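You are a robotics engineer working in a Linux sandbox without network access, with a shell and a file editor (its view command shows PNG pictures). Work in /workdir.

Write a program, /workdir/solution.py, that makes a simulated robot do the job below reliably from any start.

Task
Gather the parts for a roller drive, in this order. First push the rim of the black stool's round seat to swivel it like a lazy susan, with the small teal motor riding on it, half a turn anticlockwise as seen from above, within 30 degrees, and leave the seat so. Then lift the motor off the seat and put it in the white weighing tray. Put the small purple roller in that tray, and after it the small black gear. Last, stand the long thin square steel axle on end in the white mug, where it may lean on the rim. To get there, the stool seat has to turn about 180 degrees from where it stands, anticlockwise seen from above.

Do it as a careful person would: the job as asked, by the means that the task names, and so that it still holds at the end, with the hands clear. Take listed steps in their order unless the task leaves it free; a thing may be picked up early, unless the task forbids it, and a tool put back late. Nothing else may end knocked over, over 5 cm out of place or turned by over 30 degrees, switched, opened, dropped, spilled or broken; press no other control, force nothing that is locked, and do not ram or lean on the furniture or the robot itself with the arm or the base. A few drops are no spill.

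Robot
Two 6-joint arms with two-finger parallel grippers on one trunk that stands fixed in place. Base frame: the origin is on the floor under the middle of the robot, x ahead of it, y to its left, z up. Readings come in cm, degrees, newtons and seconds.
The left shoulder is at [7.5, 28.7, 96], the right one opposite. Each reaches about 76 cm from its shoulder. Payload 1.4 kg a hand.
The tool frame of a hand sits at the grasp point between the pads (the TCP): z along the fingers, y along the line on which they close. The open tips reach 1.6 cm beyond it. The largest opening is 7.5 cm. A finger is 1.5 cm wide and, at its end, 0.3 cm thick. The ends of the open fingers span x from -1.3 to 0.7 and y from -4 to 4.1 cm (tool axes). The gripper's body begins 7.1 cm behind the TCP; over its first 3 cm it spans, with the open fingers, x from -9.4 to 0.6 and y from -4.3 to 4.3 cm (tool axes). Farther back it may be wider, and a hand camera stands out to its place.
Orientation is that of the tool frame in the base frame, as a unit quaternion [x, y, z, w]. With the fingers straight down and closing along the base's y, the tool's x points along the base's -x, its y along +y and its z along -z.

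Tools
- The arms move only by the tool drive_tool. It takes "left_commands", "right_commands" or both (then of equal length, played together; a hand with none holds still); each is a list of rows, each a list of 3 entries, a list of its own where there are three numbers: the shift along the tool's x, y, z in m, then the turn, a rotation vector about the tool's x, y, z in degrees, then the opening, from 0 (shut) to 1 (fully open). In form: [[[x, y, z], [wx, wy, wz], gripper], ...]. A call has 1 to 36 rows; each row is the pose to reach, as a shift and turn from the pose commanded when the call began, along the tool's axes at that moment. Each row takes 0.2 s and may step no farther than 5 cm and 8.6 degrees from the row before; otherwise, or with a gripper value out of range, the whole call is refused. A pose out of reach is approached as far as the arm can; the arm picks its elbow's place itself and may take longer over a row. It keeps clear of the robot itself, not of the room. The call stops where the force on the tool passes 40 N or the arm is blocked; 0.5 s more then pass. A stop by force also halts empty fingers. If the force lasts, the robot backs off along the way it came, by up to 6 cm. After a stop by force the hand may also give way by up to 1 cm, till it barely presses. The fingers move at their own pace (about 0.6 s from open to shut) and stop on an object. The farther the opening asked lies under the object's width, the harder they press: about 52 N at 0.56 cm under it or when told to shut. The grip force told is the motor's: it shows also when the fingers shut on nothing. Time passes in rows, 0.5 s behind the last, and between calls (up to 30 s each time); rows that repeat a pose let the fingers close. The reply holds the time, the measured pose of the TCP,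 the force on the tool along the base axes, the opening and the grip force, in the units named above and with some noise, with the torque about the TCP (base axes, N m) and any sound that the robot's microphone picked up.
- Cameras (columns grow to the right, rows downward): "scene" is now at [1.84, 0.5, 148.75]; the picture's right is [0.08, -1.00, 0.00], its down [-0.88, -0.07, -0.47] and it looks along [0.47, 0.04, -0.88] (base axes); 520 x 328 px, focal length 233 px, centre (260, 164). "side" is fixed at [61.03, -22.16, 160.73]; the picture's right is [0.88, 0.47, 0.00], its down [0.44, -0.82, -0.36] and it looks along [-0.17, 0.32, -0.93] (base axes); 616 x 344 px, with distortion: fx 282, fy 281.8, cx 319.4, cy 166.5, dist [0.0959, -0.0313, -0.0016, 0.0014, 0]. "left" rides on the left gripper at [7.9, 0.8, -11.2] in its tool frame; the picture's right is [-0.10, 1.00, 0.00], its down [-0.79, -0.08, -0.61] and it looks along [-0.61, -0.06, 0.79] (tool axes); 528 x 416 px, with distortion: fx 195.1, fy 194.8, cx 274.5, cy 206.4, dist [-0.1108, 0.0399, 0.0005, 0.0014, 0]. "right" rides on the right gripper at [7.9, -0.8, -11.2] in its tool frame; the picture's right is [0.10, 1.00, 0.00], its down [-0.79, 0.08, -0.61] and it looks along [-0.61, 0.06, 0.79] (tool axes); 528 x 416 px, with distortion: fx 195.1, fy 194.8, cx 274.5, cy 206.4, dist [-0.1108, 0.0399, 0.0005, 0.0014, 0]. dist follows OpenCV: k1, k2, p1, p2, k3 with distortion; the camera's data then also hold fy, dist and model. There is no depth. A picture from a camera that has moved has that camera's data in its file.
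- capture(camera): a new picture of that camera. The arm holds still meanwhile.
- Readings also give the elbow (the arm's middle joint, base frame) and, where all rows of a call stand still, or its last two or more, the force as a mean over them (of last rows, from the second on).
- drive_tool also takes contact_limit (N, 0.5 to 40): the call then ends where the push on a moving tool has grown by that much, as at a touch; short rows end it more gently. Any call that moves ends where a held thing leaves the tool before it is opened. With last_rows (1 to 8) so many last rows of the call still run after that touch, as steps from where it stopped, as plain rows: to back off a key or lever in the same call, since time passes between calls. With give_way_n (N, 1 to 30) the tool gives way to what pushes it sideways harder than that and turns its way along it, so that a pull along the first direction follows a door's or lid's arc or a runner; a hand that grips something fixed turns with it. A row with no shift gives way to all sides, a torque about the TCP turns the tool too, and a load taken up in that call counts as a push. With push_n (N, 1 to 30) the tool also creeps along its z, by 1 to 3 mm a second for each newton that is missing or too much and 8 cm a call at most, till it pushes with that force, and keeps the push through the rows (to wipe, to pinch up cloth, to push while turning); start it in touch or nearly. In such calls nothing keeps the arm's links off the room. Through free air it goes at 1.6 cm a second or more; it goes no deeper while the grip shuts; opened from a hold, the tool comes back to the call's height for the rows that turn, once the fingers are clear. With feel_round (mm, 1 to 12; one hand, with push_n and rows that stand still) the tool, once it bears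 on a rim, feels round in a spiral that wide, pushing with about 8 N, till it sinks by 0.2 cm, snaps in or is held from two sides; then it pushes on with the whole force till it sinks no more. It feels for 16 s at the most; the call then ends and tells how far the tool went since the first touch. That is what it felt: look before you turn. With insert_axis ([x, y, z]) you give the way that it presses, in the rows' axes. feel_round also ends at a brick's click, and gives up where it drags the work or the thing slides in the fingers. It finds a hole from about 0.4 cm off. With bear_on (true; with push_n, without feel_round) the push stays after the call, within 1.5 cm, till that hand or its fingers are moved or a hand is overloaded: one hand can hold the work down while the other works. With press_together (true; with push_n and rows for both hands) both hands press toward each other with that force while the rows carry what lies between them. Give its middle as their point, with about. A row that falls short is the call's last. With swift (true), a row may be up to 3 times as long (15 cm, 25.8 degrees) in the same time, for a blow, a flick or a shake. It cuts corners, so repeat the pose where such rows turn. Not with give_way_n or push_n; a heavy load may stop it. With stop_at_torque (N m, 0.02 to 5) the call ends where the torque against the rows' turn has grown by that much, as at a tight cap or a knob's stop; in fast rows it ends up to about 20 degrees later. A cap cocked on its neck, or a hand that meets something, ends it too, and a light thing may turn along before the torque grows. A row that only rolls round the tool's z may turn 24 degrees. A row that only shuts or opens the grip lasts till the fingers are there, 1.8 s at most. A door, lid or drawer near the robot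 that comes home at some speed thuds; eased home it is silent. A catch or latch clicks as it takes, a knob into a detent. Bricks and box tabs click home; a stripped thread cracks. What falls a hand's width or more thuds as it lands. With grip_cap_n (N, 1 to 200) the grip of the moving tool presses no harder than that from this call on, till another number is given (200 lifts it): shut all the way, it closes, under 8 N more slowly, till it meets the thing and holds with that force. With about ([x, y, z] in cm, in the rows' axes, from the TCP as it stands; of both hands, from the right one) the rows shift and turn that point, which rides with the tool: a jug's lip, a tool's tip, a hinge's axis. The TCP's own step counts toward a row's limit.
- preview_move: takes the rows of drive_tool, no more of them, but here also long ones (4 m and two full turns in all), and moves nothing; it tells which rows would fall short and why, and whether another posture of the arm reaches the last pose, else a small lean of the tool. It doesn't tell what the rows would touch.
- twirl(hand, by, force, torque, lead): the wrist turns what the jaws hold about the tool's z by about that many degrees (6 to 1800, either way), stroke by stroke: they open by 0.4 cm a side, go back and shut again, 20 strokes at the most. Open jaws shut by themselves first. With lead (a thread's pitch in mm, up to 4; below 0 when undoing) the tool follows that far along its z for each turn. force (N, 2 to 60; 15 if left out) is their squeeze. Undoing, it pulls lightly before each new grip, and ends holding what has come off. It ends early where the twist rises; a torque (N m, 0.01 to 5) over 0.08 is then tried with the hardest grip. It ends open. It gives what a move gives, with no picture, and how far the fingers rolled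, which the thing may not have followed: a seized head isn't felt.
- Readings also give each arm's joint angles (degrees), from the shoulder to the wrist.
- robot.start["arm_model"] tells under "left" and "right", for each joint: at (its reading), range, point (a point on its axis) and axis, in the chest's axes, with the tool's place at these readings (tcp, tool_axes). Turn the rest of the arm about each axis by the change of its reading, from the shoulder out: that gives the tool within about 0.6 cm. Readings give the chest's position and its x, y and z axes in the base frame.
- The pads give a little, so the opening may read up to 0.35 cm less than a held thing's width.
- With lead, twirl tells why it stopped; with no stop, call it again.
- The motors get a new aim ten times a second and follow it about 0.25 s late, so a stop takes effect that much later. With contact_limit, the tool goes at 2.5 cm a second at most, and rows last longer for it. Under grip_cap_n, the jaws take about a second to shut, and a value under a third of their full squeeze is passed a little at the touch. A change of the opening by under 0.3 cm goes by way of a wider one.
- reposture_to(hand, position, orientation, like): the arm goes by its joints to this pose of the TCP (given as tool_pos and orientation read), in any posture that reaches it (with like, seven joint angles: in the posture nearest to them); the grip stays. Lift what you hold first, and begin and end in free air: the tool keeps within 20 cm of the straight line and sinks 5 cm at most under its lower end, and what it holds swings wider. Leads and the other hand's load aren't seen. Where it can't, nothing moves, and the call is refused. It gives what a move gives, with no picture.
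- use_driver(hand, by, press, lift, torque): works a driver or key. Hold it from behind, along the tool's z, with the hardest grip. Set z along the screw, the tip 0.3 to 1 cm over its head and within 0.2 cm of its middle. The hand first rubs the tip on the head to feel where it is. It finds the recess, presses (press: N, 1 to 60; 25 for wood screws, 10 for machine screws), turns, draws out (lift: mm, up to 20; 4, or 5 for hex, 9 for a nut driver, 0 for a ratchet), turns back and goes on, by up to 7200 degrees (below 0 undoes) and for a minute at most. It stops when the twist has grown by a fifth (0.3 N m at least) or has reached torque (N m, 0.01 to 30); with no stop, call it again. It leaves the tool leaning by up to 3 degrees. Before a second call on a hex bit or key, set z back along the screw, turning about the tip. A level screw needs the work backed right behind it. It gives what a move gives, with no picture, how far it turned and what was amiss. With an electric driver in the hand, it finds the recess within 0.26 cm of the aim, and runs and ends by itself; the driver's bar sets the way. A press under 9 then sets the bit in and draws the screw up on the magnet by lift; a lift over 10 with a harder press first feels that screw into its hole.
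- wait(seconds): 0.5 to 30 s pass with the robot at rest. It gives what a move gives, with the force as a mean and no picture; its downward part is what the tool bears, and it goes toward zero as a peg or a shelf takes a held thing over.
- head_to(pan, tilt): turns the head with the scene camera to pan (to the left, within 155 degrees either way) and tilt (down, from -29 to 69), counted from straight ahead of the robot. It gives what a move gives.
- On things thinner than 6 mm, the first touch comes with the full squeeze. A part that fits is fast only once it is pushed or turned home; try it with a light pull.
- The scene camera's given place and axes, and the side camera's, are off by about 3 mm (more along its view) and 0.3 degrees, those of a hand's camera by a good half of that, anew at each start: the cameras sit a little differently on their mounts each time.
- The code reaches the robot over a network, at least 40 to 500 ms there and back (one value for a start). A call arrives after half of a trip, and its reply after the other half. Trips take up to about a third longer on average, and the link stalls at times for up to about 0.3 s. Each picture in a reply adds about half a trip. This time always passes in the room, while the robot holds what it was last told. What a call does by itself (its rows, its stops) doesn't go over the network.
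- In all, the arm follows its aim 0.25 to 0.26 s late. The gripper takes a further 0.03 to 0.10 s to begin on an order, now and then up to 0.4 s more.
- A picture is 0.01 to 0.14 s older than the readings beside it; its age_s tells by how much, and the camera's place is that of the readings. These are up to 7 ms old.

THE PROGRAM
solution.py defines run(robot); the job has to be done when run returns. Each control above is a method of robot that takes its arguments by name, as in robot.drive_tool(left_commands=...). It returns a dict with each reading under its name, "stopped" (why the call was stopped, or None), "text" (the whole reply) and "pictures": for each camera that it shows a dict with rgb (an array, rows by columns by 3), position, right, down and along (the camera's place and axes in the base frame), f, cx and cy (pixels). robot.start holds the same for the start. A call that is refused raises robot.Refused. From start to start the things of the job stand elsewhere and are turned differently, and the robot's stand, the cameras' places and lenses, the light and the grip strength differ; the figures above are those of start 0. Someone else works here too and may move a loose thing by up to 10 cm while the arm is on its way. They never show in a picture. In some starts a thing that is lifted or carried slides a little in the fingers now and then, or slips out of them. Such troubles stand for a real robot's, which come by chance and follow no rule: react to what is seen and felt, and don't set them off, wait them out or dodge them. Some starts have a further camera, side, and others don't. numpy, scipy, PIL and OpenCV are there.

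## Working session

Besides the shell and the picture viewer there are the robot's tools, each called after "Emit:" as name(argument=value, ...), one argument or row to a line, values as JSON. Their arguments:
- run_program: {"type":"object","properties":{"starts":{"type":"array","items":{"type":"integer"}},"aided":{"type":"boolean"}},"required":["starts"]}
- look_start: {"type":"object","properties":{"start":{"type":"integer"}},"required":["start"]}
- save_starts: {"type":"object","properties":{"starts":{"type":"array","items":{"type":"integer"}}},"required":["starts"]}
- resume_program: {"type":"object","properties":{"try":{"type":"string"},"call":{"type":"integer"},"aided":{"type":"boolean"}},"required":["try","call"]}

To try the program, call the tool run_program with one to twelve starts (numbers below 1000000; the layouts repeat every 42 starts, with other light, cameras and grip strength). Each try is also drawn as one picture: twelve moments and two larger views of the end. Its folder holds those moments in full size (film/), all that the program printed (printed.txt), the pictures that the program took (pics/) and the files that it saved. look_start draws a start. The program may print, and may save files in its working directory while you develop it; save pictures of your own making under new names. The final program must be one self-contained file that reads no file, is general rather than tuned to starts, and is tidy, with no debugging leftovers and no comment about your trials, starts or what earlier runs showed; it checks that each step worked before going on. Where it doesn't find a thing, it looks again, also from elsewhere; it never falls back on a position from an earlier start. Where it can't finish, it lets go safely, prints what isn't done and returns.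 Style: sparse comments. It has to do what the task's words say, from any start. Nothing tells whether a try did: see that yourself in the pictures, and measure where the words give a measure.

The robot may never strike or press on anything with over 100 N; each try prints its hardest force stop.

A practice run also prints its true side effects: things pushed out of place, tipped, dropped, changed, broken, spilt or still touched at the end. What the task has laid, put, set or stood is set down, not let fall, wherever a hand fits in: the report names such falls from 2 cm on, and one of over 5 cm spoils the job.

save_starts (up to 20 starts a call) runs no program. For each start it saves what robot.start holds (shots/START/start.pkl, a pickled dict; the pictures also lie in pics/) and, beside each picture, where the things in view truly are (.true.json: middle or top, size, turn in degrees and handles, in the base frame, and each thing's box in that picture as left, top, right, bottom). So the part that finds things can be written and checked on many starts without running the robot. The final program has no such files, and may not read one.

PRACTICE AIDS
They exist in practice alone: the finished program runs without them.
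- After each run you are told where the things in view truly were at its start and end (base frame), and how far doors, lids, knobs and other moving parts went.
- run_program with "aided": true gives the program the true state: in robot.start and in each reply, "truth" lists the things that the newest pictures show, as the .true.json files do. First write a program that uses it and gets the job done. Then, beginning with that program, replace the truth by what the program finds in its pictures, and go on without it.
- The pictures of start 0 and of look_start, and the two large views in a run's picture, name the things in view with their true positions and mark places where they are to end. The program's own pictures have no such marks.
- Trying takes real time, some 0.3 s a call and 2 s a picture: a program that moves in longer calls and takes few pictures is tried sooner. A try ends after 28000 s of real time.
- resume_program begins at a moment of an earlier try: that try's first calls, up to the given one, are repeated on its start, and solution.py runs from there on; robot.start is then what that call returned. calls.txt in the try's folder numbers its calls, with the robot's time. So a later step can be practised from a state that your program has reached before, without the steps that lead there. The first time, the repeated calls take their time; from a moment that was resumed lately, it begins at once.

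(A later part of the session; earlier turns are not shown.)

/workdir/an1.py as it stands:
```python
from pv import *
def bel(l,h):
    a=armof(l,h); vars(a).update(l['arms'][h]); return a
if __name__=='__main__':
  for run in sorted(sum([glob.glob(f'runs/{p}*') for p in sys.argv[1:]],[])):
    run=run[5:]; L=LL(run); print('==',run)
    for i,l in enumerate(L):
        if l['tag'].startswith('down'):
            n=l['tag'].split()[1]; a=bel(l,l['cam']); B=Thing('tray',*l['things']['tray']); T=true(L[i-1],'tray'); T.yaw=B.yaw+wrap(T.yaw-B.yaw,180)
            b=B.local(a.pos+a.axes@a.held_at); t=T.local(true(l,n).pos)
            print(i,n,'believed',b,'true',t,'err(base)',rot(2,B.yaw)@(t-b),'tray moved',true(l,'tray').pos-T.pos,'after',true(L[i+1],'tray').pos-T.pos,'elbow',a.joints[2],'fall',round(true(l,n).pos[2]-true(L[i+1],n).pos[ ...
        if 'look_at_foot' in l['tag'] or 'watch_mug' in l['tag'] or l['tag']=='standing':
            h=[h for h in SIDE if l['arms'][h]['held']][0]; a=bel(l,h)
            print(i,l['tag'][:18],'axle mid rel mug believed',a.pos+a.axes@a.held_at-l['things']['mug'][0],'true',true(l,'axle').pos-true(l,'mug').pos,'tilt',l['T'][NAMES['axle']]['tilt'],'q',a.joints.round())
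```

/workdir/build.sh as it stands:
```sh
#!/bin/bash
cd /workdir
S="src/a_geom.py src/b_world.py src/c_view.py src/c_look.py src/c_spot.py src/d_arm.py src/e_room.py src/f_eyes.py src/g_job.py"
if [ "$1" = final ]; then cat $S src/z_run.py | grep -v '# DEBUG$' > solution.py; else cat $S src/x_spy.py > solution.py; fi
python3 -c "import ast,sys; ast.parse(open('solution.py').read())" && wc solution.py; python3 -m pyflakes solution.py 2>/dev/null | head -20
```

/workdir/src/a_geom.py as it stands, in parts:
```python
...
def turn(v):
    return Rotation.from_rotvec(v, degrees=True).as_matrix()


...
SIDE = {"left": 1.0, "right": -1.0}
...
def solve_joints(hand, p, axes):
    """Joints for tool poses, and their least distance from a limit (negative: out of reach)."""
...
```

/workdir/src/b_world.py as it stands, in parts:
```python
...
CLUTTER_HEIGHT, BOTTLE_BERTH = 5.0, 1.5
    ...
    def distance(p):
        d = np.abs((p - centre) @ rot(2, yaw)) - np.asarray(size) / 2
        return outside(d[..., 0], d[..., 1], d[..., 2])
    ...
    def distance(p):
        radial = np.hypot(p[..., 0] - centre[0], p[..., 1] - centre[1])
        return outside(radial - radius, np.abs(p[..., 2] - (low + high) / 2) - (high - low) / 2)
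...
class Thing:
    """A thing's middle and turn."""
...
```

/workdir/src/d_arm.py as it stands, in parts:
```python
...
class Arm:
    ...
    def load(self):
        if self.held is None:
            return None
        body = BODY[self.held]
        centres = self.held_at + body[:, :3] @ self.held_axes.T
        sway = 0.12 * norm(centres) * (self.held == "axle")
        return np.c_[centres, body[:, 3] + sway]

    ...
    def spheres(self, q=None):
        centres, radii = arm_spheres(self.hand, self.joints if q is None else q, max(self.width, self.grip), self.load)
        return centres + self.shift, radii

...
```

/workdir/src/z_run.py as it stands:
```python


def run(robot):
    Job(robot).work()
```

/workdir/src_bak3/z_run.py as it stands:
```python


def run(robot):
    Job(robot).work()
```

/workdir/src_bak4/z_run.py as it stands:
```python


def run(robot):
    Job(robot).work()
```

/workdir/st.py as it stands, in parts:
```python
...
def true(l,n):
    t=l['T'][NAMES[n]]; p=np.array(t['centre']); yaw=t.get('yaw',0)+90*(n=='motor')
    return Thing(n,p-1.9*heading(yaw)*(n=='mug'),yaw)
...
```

```bash
cd /workdir && grep -c "NOT SPOTTED bottle True" runs/01[3-9]*/out.txt runs/02*/out.txt | grep -v ":0"; grep -h "NOT SPOTTED.*True" runs/01[7-9]*/out.txt runs/02*/out.txt | sort | uniq -c; cat > t37.py <<'E'
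from an1 import *
# least true clearance of every commanded row from bottle and mug
for run in sorted(sum([glob.glob(f'runs/{p}*') for p in sys.argv[1:]],[])):
    M=pickle.load(open(run+'/moves.pkl','rb')); L=LL(run[5:]); out=[]
    for name in ('bottle','mug'):
        worst={}
        for m in M:
            ls=[x for x in L if x['n']<=m['n'] and name in x['things']]
            if not ls: continue
            l=ls[-1]; t=true(l,name) if name=='mug' else Thing(name,*l['things'][name])
            for h in SIDE:
                rows=m['k'].get(h+'_commands')
                if not rows: continue
                A=bel(m,h)
                if A.held=='axle' and name=='mug' and 'put_in_mug' in m['tag'][:5]: continue
                p=A.aim[0]+np.array([r[0] for r in rows])@A.aim[1].T*100; r=A.aim[1]@turn(np.array([r[1] for r in rows]))
                c,ra=A.spheres(solve_joints(h,p,r)[0]); g=(t.distance(c)-ra).min()+BOTTLE_BERTH*(name=='bottle')
                tag=[x.split(':')[0] for x in m['tag'] if x not in('drive','run_through','line','follow','travel','settle','lower','set_grip','release')][:2]
                k=h[0]+':'+'/'.join(tag); worst[k]=min(worst.get(k,(99,0)),(round(float(g),1),m['n']))
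        out.append(name+' '+' '.join(f'{k} {v[0]}@{v[1]}' for k,v in sorted(worst.items(),key=lambda kv:kv[1])[:2] if v[0]<(4.5 if name=='bottle' else 1.8)))
    print(run[5:],' || '.join(out))
E
python3 t37.py 019 020
```

```text
runs/013_start69/out.txt:1
      1   NOT SPOTTED axle True pic 60
      1   NOT SPOTTED axle True pic 61
      1   NOT SPOTTED axle True pic 62
      1   NOT SPOTTED axle True pic 63
      1   NOT SPOTTED axle True pic 64
      1   NOT SPOTTED mug True pic 79
      1   NOT SPOTTED mug True pic 80
      1   NOT SPOTTED mug True pic 81
      1   NOT SPOTTED mug True pic 82
      2   NOT SPOTTED roller True pic 27
      2   NOT SPOTTED roller True pic 28
      2   NOT SPOTTED roller True pic 29
      2   NOT SPOTTED roller True pic 30
      2   NOT SPOTTED roller True pic 31
019_start109 bottle l:park/put_in_mug 2.3@256 l:go/pick 4.1@139 || mug 
019_start110 bottle l:park/put_in_mug 0.8@259 l:park/step_aside 3.8@85 || mug l:put_in_tray/gather 1.2@168 l:let_go/put_in_tray 1.2@171
019_start118 bottle  || mug r:pick/gather 1.7@148
019_start123 bottle  || mug 
019_start148 bottle l:park/put_in_mug 2.5@259 l:go/pick 4.1@97 || mug l:let_go/put_in_tray 1.5@136 l:put_in_tray/gather 1.5@137
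019_start153 bottle l:park/put_in_mug 0.4@248 l:put_in_mug/stand_axle 1.6@246 || mug l:put_in_tray/gather 0.5@70 l:let_go/put_in_tray 0.8@75
019_start83 bottle l:park/put_in_mug 1.6@260 l:go/pick 4.0@143 || mug l:let_go/put_in_tray 1.5@167 l:put_in_tray/gather 1.5@168
019_start86 bottle l:park/put_in_mug 0.2@255 l:put_in_mug/stand_axle 1.6@253 || mug 
019_start92 bottle l:go/pick 4.1@119 || mug 
019_start96 bottle l:put_in_mug/stand_axle 1.0@270 l:go/face 2.3@180 || mug l:go/put_in_tray -1.9@70 l:put_in_tray/gather -1.8@164
019_start97 bottle l:park/step_aside 2.8@415 l:go/watch_mug 3.7@442 || mug 
019_start98 bottle r:go/face 4.1@81 || mug r:pick/gather 1.2@158
020_start195 bottle l:park/put_in_mug 2.1@250 l:go/pick 2.4@123 || mug l:put_in_tray/gather -0.9@67 l:let_go/put_in_tray -0.5@157
020_start52 bottle l:park/put_in_mug 2.0@240 l:put_in_mug/stand_axle 2.3@238 || mug 
020_start58 bottle l:park/put_in_mug 2.7@273 l:go/stroke 3.4@54 || mug 
020_start59 bottle l:park/put_in_mug 0.4@261 l:park/step_aside 4.0@38 || mug 
020_start71 bottle l:park/put_in_mug 0.6@282 l:put_in_mug/stand_axle 1.5@280 || mug l:let_go/put_in_tray 1.7@201
020_start72 bottle l:park/put_in_mug 0.7@236 l:put_in_mug/stand_axle 1.6@234 || mug 
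020_start73 bottle l:park/put_in_mug 1.5@239 l:put_in_mug/stand_axle 2.5@237 || mug 
020_start74 bottle l:park/put_in_mug 0.6@234 l:put_in_mug/stand_axle 3.4@232 || mug 
020_start75 bottle l:park/put_in_mug 1.4@252 l:put_in_mug/stand_axle 1.7@250 || mug 
020_start82 bottle l:put_in_mug/stand_axle -1.2@284 l:park/put_in_mug -1.0@286 || mug 
020_start96 bottle l:put_in_mug/stand_axle 2.6@362 l:go/stroke 4.0@42 || mug l:put_in_tray/gather 0.2@251 l:let_go/put_in_tray 0.2@253
020_start97 bottle l:park/step_aside 4.0@126 l:go/pick 4.1@129 || mug 
```

```bash
cd /workdir && ./build.sh
```

```text
 1927 11557 95370 solution.py
```

Emit:
run_program(
  starts=[71,82,138,128,116,120],
  aided=true,
)

```text
start 71: the program ran to its end; ended at 663 s after 292 calls; force stops 0; side effects: none; picture: runs/021_start71/film.png
truly, at the start (base frame, cm): stool seat middle [45.0, 0.0, 46.3], turned to -0.0 degrees (shut 0.0, open 360.0); spare motor middle [55.4, 0.9, 51.1], turned 127.0 degrees; weighing tray middle [71.7, 6.3, 76.2], turned -100.0 degrees; roller middle [59.1, -1.5, 75.0], turned -157.0 degrees; small spur gear middle [51.5, 10.6, 74.6], turned 150.0 degrees; square axle middle [67.1, -20.0, 74.3], turned 0.0 degrees; mug middle [66.8, 20.0, 78.7], turned 0.0 degrees; lid middle [57.0, 35.0, 95.0], turned -90.0 degrees; water bottle middle [57.0, 35.0, 84.6], turned -90.0 degrees
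truly, at the end (base frame, cm): stool seat middle [45.0, 0.0, 46.3], turned to 172.9 degrees (shut 0.0, open 360.0); spare motor middle [71.4, 4.2, 75.9], turned -103.0 degrees; weighing tray middle [72.0, 6.4, 76.2], turned -104.0 degrees; roller middle [71.5, 10.0, 75.3], turned -76.0 degrees; small spur gear middle [75.6, 8.6, 76.3], turned -122.0 degrees; square axle middle [67.7, 19.2, 83.1], turned -11.0 degrees; mug middle [66.8, 20.0, 78.7], turned 0.0 degrees; lid middle [57.0, 35.0, 95.0], turned -90.0 degrees; water bottle middle [57.0, 35.0, 84.6], turned -90.0 degrees; hood flap middle [59.8, -65.2, 113.0], turned to 0.0 degrees (shut 0.0, open -75.0)
truly, parts that move: stool seat turns from 0 (shut) to 360 (open) degrees: -0 at the start, -0.1 to 172.9 on the way, 172.9 at the end; hood flap turns from 0 (shut) to -75 (open) degrees: 0 at the start, 0 to 0 on the way, 0 at the end; surface cleaner trigger turns from 0 (shut) to 20 (open) degrees: -0 at the start, -0 to -0 on the way, -0 at the end; power strip switch turns from -9 (shut) to 9 (open) degrees: -9 at the start, -9 to -9 on the way, -9 at the end; omni wheel turns from 0 (shut) to 360 (open) degrees: 0 at the start, 0 to 0 on the way, 0 at the end; rear clamp turns from -40 (shut) to 0 (open) degrees: 0 at the start, 0 to 0 on the way, 0 at the end; omni wheel turns from 0 (shut) to 360 (open) degrees: 0 at the start, 0 to 0 on the way, 0 at the end; air vent button slides from 0 (shut) to 2 (open) mm: -0 at the start, -0 to -0 on the way, -0 at the end
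Done.

start 82: the program ran to its end; ended at 604 s after 268 calls; force stops 1, the hardest at 40 N; side effects: none; picture: runs/021_start82/film.png
truly, at the start (base frame, cm): stool seat middle [45.0, 0.0, 46.3], turned to -0.0 degrees (shut 0.0, open 360.0); spare motor middle [51.3, 2.3, 51.1], turned -58.0 degrees; weighing tray middle [67.7, 1.9, 76.2], turned 7.0 degrees; roller middle [55.4, -10.2, 75.0], turned 169.0 degrees; small spur gear middle [51.0, 12.9, 74.6], turned 105.0 degrees; square axle middle [67.1, -20.0, 74.3], turned 0.0 degrees; mug middle [65.9, 16.4, 78.7], turned 1.0 degrees; lid middle [57.0, 35.0, 95.0], turned -90.0 degrees; water bottle middle [57.0, 35.0, 84.6], turned -90.0 degrees
truly, at the end (base frame, cm): stool seat middle [45.0, 0.0, 46.3], turned to 173.6 degrees (shut 0.0, open 360.0); spare motor middle [66.9, 0.9, 75.9], turned 97.0 degrees; weighing tray middle [67.5, 2.9, 76.2], turned 5.0 degrees; roller middle [71.6, 3.0, 75.3], turned -140.0 degrees; small spur gear middle [64.7, 4.2, 76.3], turned 169.0 degrees; square axle middle [62.2, 18.5, 83.1], turned 129.0 degrees; mug middle [65.9, 16.4, 78.7], turned 1.0 degrees; lid middle [57.0, 35.0, 95.0], turned -90.0 degrees; hood flap middle [59.8, -65.2, 113.0], turned to 0.0 degrees (shut 0.0, open -75.0); water bottle middle [57.0, 35.0, 84.6], turned -90.0 degrees
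truly, parts that move: stool seat turns from 0 (shut) to 360 (open) degrees: -0 at the start, -0.1 to 173.6 on the way, 173.6 at the end; hood flap turns from 0 (shut) to -75 (open) degrees: 0 at the start, 0 to 0 on the way, 0 at the end; surface cleaner trigger turns from 0 (shut) to 20 (open) degrees: -0 at the start, -0 to -0 on the way, -0 at the end; omni wheel turns from 0 (shut) to 360 (open) degrees: 0 at the start, 0 to 0 on the way, 0 at the end; rear clamp turns from -40 (shut) to 0 (open) degrees: 0 at the start, 0 to 0 on the way, 0 at the end; omni wheel turns from 0 (shut) to 360 (open) degrees: 0 at the start, 0 to 0 on the way, 0 at the end; air vent button slides from 0 (shut) to 2 (open) mm: -0 at the start, -0 to -0 on the way, -0 at the end; power strip switch turns from -9 (shut) to 9 (open) degrees: -9 at the start, -9 to -9 on the way, -9 at the end
Done.

start 138: the program ran to its end; ended at 675 s after 292 calls; force stops 0; side effects: none; picture: runs/021_start138/film.png
truly, at the start (base frame, cm): stool seat middle [50.0, -5.0, 46.3], turned to -0.0 degrees (shut 0.0, open 360.0); spare motor middle [53.2, 2.5, 51.1], turned -19.0 degrees; weighing tray middle [77.9, 7.5, 76.2], turned 139.0 degrees; roller middle [59.1, -13.8, 75.0], turned 69.0 degrees; small spur gear middle [60.0, -6.6, 74.6], turned -95.0 degrees; square axle middle [72.1, -25.0, 74.3], turned 0.0 degrees; mug middle [59.8, 16.3, 78.7], turned -24.0 degrees; lid middle [62.0, 30.0, 95.0], turned -90.0 degrees
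truly, at the end (base frame, cm): stool seat middle [50.0, -5.0, 46.3], turned to 179.0 degrees (shut 0.0, open 360.0); spare motor middle [78.3, 7.0, 75.9], turned -79.0 degrees; weighing tray middle [77.9, 7.5, 76.2], turned 139.0 degrees; roller middle [74.2, 9.4, 75.6], turned -138.0 degrees; small spur gear middle [77.2, 11.0, 74.9], turned -98.0 degrees; square axle middle [56.5, 19.3, 83.2], turned 137.0 degrees; mug middle [59.8, 16.3, 78.7], turned -24.0 degrees; lid middle [62.0, 30.0, 95.0], turned -90.0 degrees
truly, parts that move: stool seat turns from 0 (shut) to 360 (open) degrees: -0 at the start, -0.5 to 179 on the way, 179 at the end; hood flap turns from 0 (shut) to -75 (open) degrees: 0 at the start, 0 to 0 on the way, 0 at the end; omni wheel turns from 0 (shut) to 360 (open) degrees: 0 at the start, 0 to 0 on the way, 0 at the end; rear clamp turns from -40 (shut) to 0 (open) degrees: 0 at the start, 0 to 0 on the way, 0 at the end; surface cleaner trigger turns from 0 (shut) to 20 (open) degrees: -0 at the start, -0 to -0 on the way, -0 at the end; lift stick turns from -24 (shut) to 24 (open) degrees: -0 at the start, -0 to -0 on the way, -0 at the end; claw button slides from 0 (shut) to 2 (open) mm: -0 at the start, -0 to -0 on the way, -0 at the end; controller power button slides from 0 (shut) to 2 (open) mm: -0 at the start, -0 to -0 on the way, -0 at the end
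Setback: the axle slipped out of the right hand
Setback: stopped in row 1 (right hand): the held thing left the tool; the commanded pose is now the measured one
Done.

start 128: the program ran to its end; ended at 605 s after 286 calls; force stops 0; side effects: none; picture: runs/021_start128/film.png
truly, at the start (base frame, cm): stool seat middle [50.0, 5.0, 46.3], turned to 0.0 degrees (shut 0.0, open 360.0); spare motor middle [59.4, -2.6, 51.1], turned 179.0 degrees; weighing tray middle [71.4, 9.2, 76.2], turned -94.0 degrees; roller middle [61.0, -5.8, 75.0], turned -8.0 degrees; small spur gear middle [55.9, 22.4, 74.6], turned -81.0 degrees; square axle middle [72.1, -15.0, 74.3], turned 0.0 degrees; mug middle [77.3, 21.4, 78.7], turned 0.0 degrees; lid middle [62.0, 40.0, 95.0], turned -90.0 degrees
truly, at the end (base frame, cm): stool seat middle [50.0, 5.0, 46.3], turned to 175.0 degrees (shut 0.0, open 360.0); spare motor middle [72.0, 6.4, 75.9], turned 86.0 degrees; weighing tray middle [71.3, 9.8, 76.2], turned -96.0 degrees; roller middle [74.6, 11.1, 75.3], turned 5.0 degrees; small spur gear middle [71.2, 12.7, 74.9], turned -38.0 degrees; square axle middle [73.4, 23.2, 83.0], turned 144.0 degrees; mug middle [77.3, 21.4, 78.7], turned 0.0 degrees; lid middle [62.0, 40.0, 95.0], turned -90.0 degrees
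truly, parts that move: stool seat turns from 0 (shut) to 360 (open) degrees: 0 at the start, -1.5 to 190 on the way, 175 at the end; hood flap turns from 0 (shut) to -75 (open) degrees: 0 at the start, 0 to 0 on the way, 0 at the end; omni wheel turns from 0 (shut) to 360 (open) degrees: 0 at the start, 0 to 0 on the way, 0 at the end; rear clamp turns from -40 (shut) to 0 (open) degrees: 0 at the start, 0 to 0 on the way, 0 at the end; tank valve turns from 0 (shut) to 10 (open) degrees: 0 at the start, 0 to 0 on the way, 0 at the end; lift stick turns from -24 (shut) to 24 (open) degrees: -0 at the start, -0 to -0 on the way, 0 at the end; power strip switch turns from -9 (shut) to 9 (open) degrees: -9 at the start, -9 to -9 on the way, -9 at the end; drive stick turns from -24 (shut) to 24 (open) degrees: 0 at the start, 0 to 0 on the way, 0 at the end
Setback: the axle slipped out of the right hand
Setback: stopped in row 1 (right hand): the held thing left the tool; the commanded pose is now the measured one
Done.

start 116: the program ran to its end; ended at 580 s after 270 calls; force stops 0; side effects: none; picture: runs/021_start116/film.png
truly, at the start (base frame, cm): stool seat middle [45.0, 5.0, 46.3], turned to 0.0 degrees (shut 0.0, open 360.0); spare motor middle [50.5, -4.3, 51.1], turned -90.0 degrees; weighing tray middle [72.2, 8.4, 76.2], turned -94.0 degrees; roller middle [52.3, -7.5, 75.0], turned -156.0 degrees; small spur gear middle [59.0, 12.2, 74.6], turned -119.0 degrees; square axle middle [67.1, -15.0, 74.3], turned 0.0 degrees; mug middle [61.9, 22.5, 78.7], turned -175.0 degrees; lid middle [57.0, 40.0, 95.0], turned -90.0 degrees
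truly, at the end (base frame, cm): stool seat middle [45.0, 5.0, 46.3], turned to 174.3 degrees (shut 0.0, open 360.0); spare motor middle [72.1, 5.5, 75.9], turned 80.0 degrees; weighing tray middle [72.2, 8.6, 76.2], turned -94.0 degrees; roller middle [74.5, 9.2, 75.3], turned -93.0 degrees; small spur gear middle [72.1, 11.4, 74.9], turned -158.0 degrees; square axle middle [66.4, 24.7, 84.3], turned 60.0 degrees; mug middle [61.9, 22.5, 78.7], turned -175.0 degrees; lid middle [57.0, 40.0, 95.0], turned -90.0 degrees; hood flap middle [59.8, -60.2, 113.0], turned to 0.0 degrees (shut 0.0, open -75.0); water bottle middle [57.0, 40.0, 84.6], turned -90.0 degrees
truly, parts that move: stool seat turns from 0 (shut) to 360 (open) degrees: 0 at the start, 0 to 174.3 on the way, 174.3 at the end; hood flap turns from 0 (shut) to -75 (open) degrees: 0 at the start, 0 to 0 on the way, 0 at the end; rear clamp turns from -40 (shut) to 0 (open) degrees: 0 at the start, 0 to 0 on the way, 0 at the end; omni wheel turns from 0 (shut) to 360 (open) degrees: 0 at the start, 0 to 0 on the way, 0 at the end; tank valve turns from 0 (shut) to 10 (open) degrees: 0 at the start, 0 to 0 on the way, 0 at the end; omni wheel turns from 0 (shut) to 360 (open) degrees: 0 at the start, 0 to 0 on the way, 0 at the end; air vent button slides from 0 (shut) to 2 (open) mm: -0 at the start, -0 to -0 on the way, -0 at the end; power strip switch turns from -9 (shut) to 9 (open) degrees: -9 at the start, -9 to -9 on the way, -9 at the end
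Setback: the roller did not show where it was expected
Done.

start 120: the program ran to its end; ended at 806 s after 333 calls; force stops 0; side effects: none; picture: runs/021_start120/film.png
truly, at the start (base frame, cm): stool seat middle [50.0, 0.0, 46.3], turned to 0.0 degrees (shut 0.0, open 360.0); spare motor middle [47.0, 2.4, 51.1], turned -58.0 degrees; weighing tray middle [77.6, 7.5, 76.2], turned -80.0 degrees; roller middle [61.7, 1.7, 75.0], turned -144.0 degrees; small spur gear middle [62.4, 12.4, 74.6], turned 105.0 degrees; square axle middle [72.1, -20.0, 74.3], turned 0.0 degrees; mug middle [71.8, 20.0, 78.7], turned 0.0 degrees; lid middle [62.0, 35.0, 95.0], turned -90.0 degrees; water bottle middle [62.0, 35.0, 84.6], turned -90.0 degrees
truly, at the end (base frame, cm): stool seat middle [50.0, 0.0, 46.3], turned to 181.7 degrees (shut 0.0, open 360.0); spare motor middle [77.2, 8.6, 75.9], turned 92.0 degrees; weighing tray middle [77.6, 7.5, 76.2], turned -80.0 degrees; roller middle [76.3, 5.0, 75.3], turned -140.0 degrees; small spur gear middle [79.5, 4.4, 74.9], turned 85.0 degrees; square axle middle [72.7, 19.5, 83.2], turned -13.0 degrees; mug middle [71.8, 20.0, 78.7], turned 0.0 degrees; lid middle [62.0, 35.0, 95.0], turned -90.0 degrees
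truly, parts that move: stool seat turns from 0 (shut) to 360 (open) degrees: 0 at the start, -0.1 to 181.9 on the way, 181.7 at the end; surface cleaner trigger turns from 0 (shut) to 20 (open) degrees: -0 at the start, -0 to -0 on the way, -0 at the end; lift stick turns from -24 (shut) to 24 (open) degrees: -0 at the start, -0 to -0 on the way, 0 at the end; claw button slides from 0 (shut) to 2 (open) mm: -0 at the start, -0 to -0 on the way, -0 at the end; controller power button slides from 0 (shut) to 2 (open) mm: -0 at the start, -0 to -0 on the way, -0 at the end; conveyor button slides from 0 (shut) to 2 (open) mm: -0 at the start, -0 to -0 on the way, -0 at the end; drive stick turns from -24 (shut) to 24 (open) degrees: 0 at the start, 0 to 0 on the way, 0 at the end; power strip switch turns from -9 (shut) to 9 (open) degrees: -9 at the start, -9 to -9 on the way, -9 at the end
Setback: the left arm fell short
Setback: the motor slipped out of the right hand
Setback: the motor did not show where it was expected
Done.
```

```bash
cd /workdir && python3 t37.py 021 2>&1 | tail -40; grep -n "NO PATH\|STOP\|CUT" runs/021_*/out.txt | head -30; wc -l src/*.py; cat build.sh
```

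```text
021_start116 bottle  || mug 
021_start120 bottle l:withdraw/put_in_mug 3.2@326 || mug 
021_start128 bottle  || mug 
021_start138 bottle l:put_in_mug/stand_axle 3.4@284 l:withdraw/put_in_mug 3.5@285 || mug l:put_in_tray/gather -0.1@175 l:let_go/put_in_tray -0.1@178
021_start71 bottle l:withdraw/put_in_mug 3.2@285 || mug l:put_in_tray/gather 1.7@143
021_start82 bottle  || mug 
runs/021_start116/out.txt:8:  NO PATH 4.5 0.3 [12.75  2.74]
runs/021_start116/out.txt:14:  NO PATH 4.5 0.3 [3.15 2.74]
runs/021_start116/out.txt:21:  NO PATH 4.5 0.3 [3.11 2.74]
runs/021_start116/out.txt:28:  NO PATH 4.5 0.3 [3.1  2.61]
runs/021_start116/out.txt:35:  NO PATH 4.5 0.3 [2.99 2.74]
runs/021_start116/out.txt:46:  NO PATH 4.5 0.3 [ 3.1  12.75]
runs/021_start120/out.txt:8:  NO PATH 4.5 0.3 [12.75  3.36]
runs/021_start120/out.txt:10:  NO PATH 4.5 0.3 [ 3.11 12.75]
runs/021_start120/out.txt:13:  NO PATH 4.5 0.3 [12.76  3.21]
runs/021_start120/out.txt:15:  NO PATH 4.5 0.3 [ 3.09 12.75]
runs/021_start120/out.txt:18:  NO PATH 4.5 0.3 [12.76  3.21]
runs/021_start120/out.txt:20:  NO PATH 4.5 0.3 [ 3.09 12.75]
runs/021_start120/out.txt:27:  CUT 6.3 []
runs/021_start120/out.txt:33:  NO PATH 4.5 0.3 [12.75  2.33]
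runs/021_start120/out.txt:39:  STOP 79 stopped in row 8 (right hand): the held thing left the tool; the commanded pose is now the measured one ['drive', 'run_through', 'follow', 'travel', 'go', 'put_on_bench:motor', 'gather:motor']
runs/021_start120/out.txt:48:  NO PATH 4.5 0.3 [12.76  1.89]
runs/021_start120/out.txt:71:  NO PATH 4.5 0.3 [4.45 3.63]
runs/021_start120/out.txt:95:  NO PATH 4.5 0.3 [5.61 3.59]
runs/021_start120/out.txt:121:  NO PATH 4.5 0.3 [5.32 3.56]
runs/021_start128/out.txt:8:  NO PATH 4.5 0.3 [12.75  3.35]
runs/021_start128/out.txt:12:  NO PATH 4.5 0.3 [2.93 3.21]
runs/021_start128/out.txt:14:  NO PATH 4.5 0.3 [ 2.77 12.75]
runs/021_start128/out.txt:17:  NO PATH 4.5 0.3 [12.76  2.95]
runs/021_start128/out.txt:21:  NO PATH 4.5 0.3 [2.85 2.95]
runs/021_start128/out.txt:25:  NO PATH 4.5 0.3 [ 2.88 12.75]
runs/021_start128/out.txt:26:  NO PATH 4.5 0.3 [12.75  3.08]
runs/021_start128/out.txt:28:  NO PATH 4.5 0.3 [ 2.9  12.75]
runs/021_start128/out.txt:114:  STOP 196 stopped in row 1 (right hand): the held thing left the tool; the commanded pose is now the measured one ['drive', 'run_through', 'follow', 'travel', 'park', 'step_aside', 'outlooks', '<genexpr>:axle', 'find:axle']
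runs/021_start138/out.txt:8:  NO PATH 4.5 0.3 [12.77  3.03]
runs/021_start138/out.txt:12:  NO PATH 4.5 0.3 [ 3.34 12.75]
   133 src/a_geom.py
   171 src/b_world.py
    47 src/c_look.py
   207 src/c_spot.py
   252 src/c_view.py
   180 src/d_arm.py
   167 src/e_room.py
   181 src/f_eyes.py
   523 src/g_job.py
    67 src/x_aided.py
    30 src/x_dev.py
    12 src/x_exp.py
    66 src/x_spy.py
     4 src/z_run.py
  2040 total
#!/bin/bash
cd /workdir
S="src/a_geom.py src/b_world.py src/c_view.py src/c_look.py src/c_spot.py src/d_arm.py src/e_room.py src/f_eyes.py src/g_job.py"
if [ "$1" = final ]; then cat $S src/z_run.py | grep -v '# DEBUG$' > solution.py; else cat $S src/x_spy.py > solution.py; fi
python3 -c "import ast,sys; ast.parse(open('solution.py').read())" && wc solution.py; python3 -m pyflakes solution.py 2>/dev/null | head -20
```

```bash
cd /workdir && cp -r src src_bak5 && ./build.sh final && grep -n "DEBUG\|open(\|pickle\|imwrite\|truth" solution.py | head; cat src/z_run.py; python3 -m pyflakes --version
```

```text
 1834 11014 88620 solution.py


def run(robot):
    Job(robot).work()
python3.13: No module named pyflakes
```

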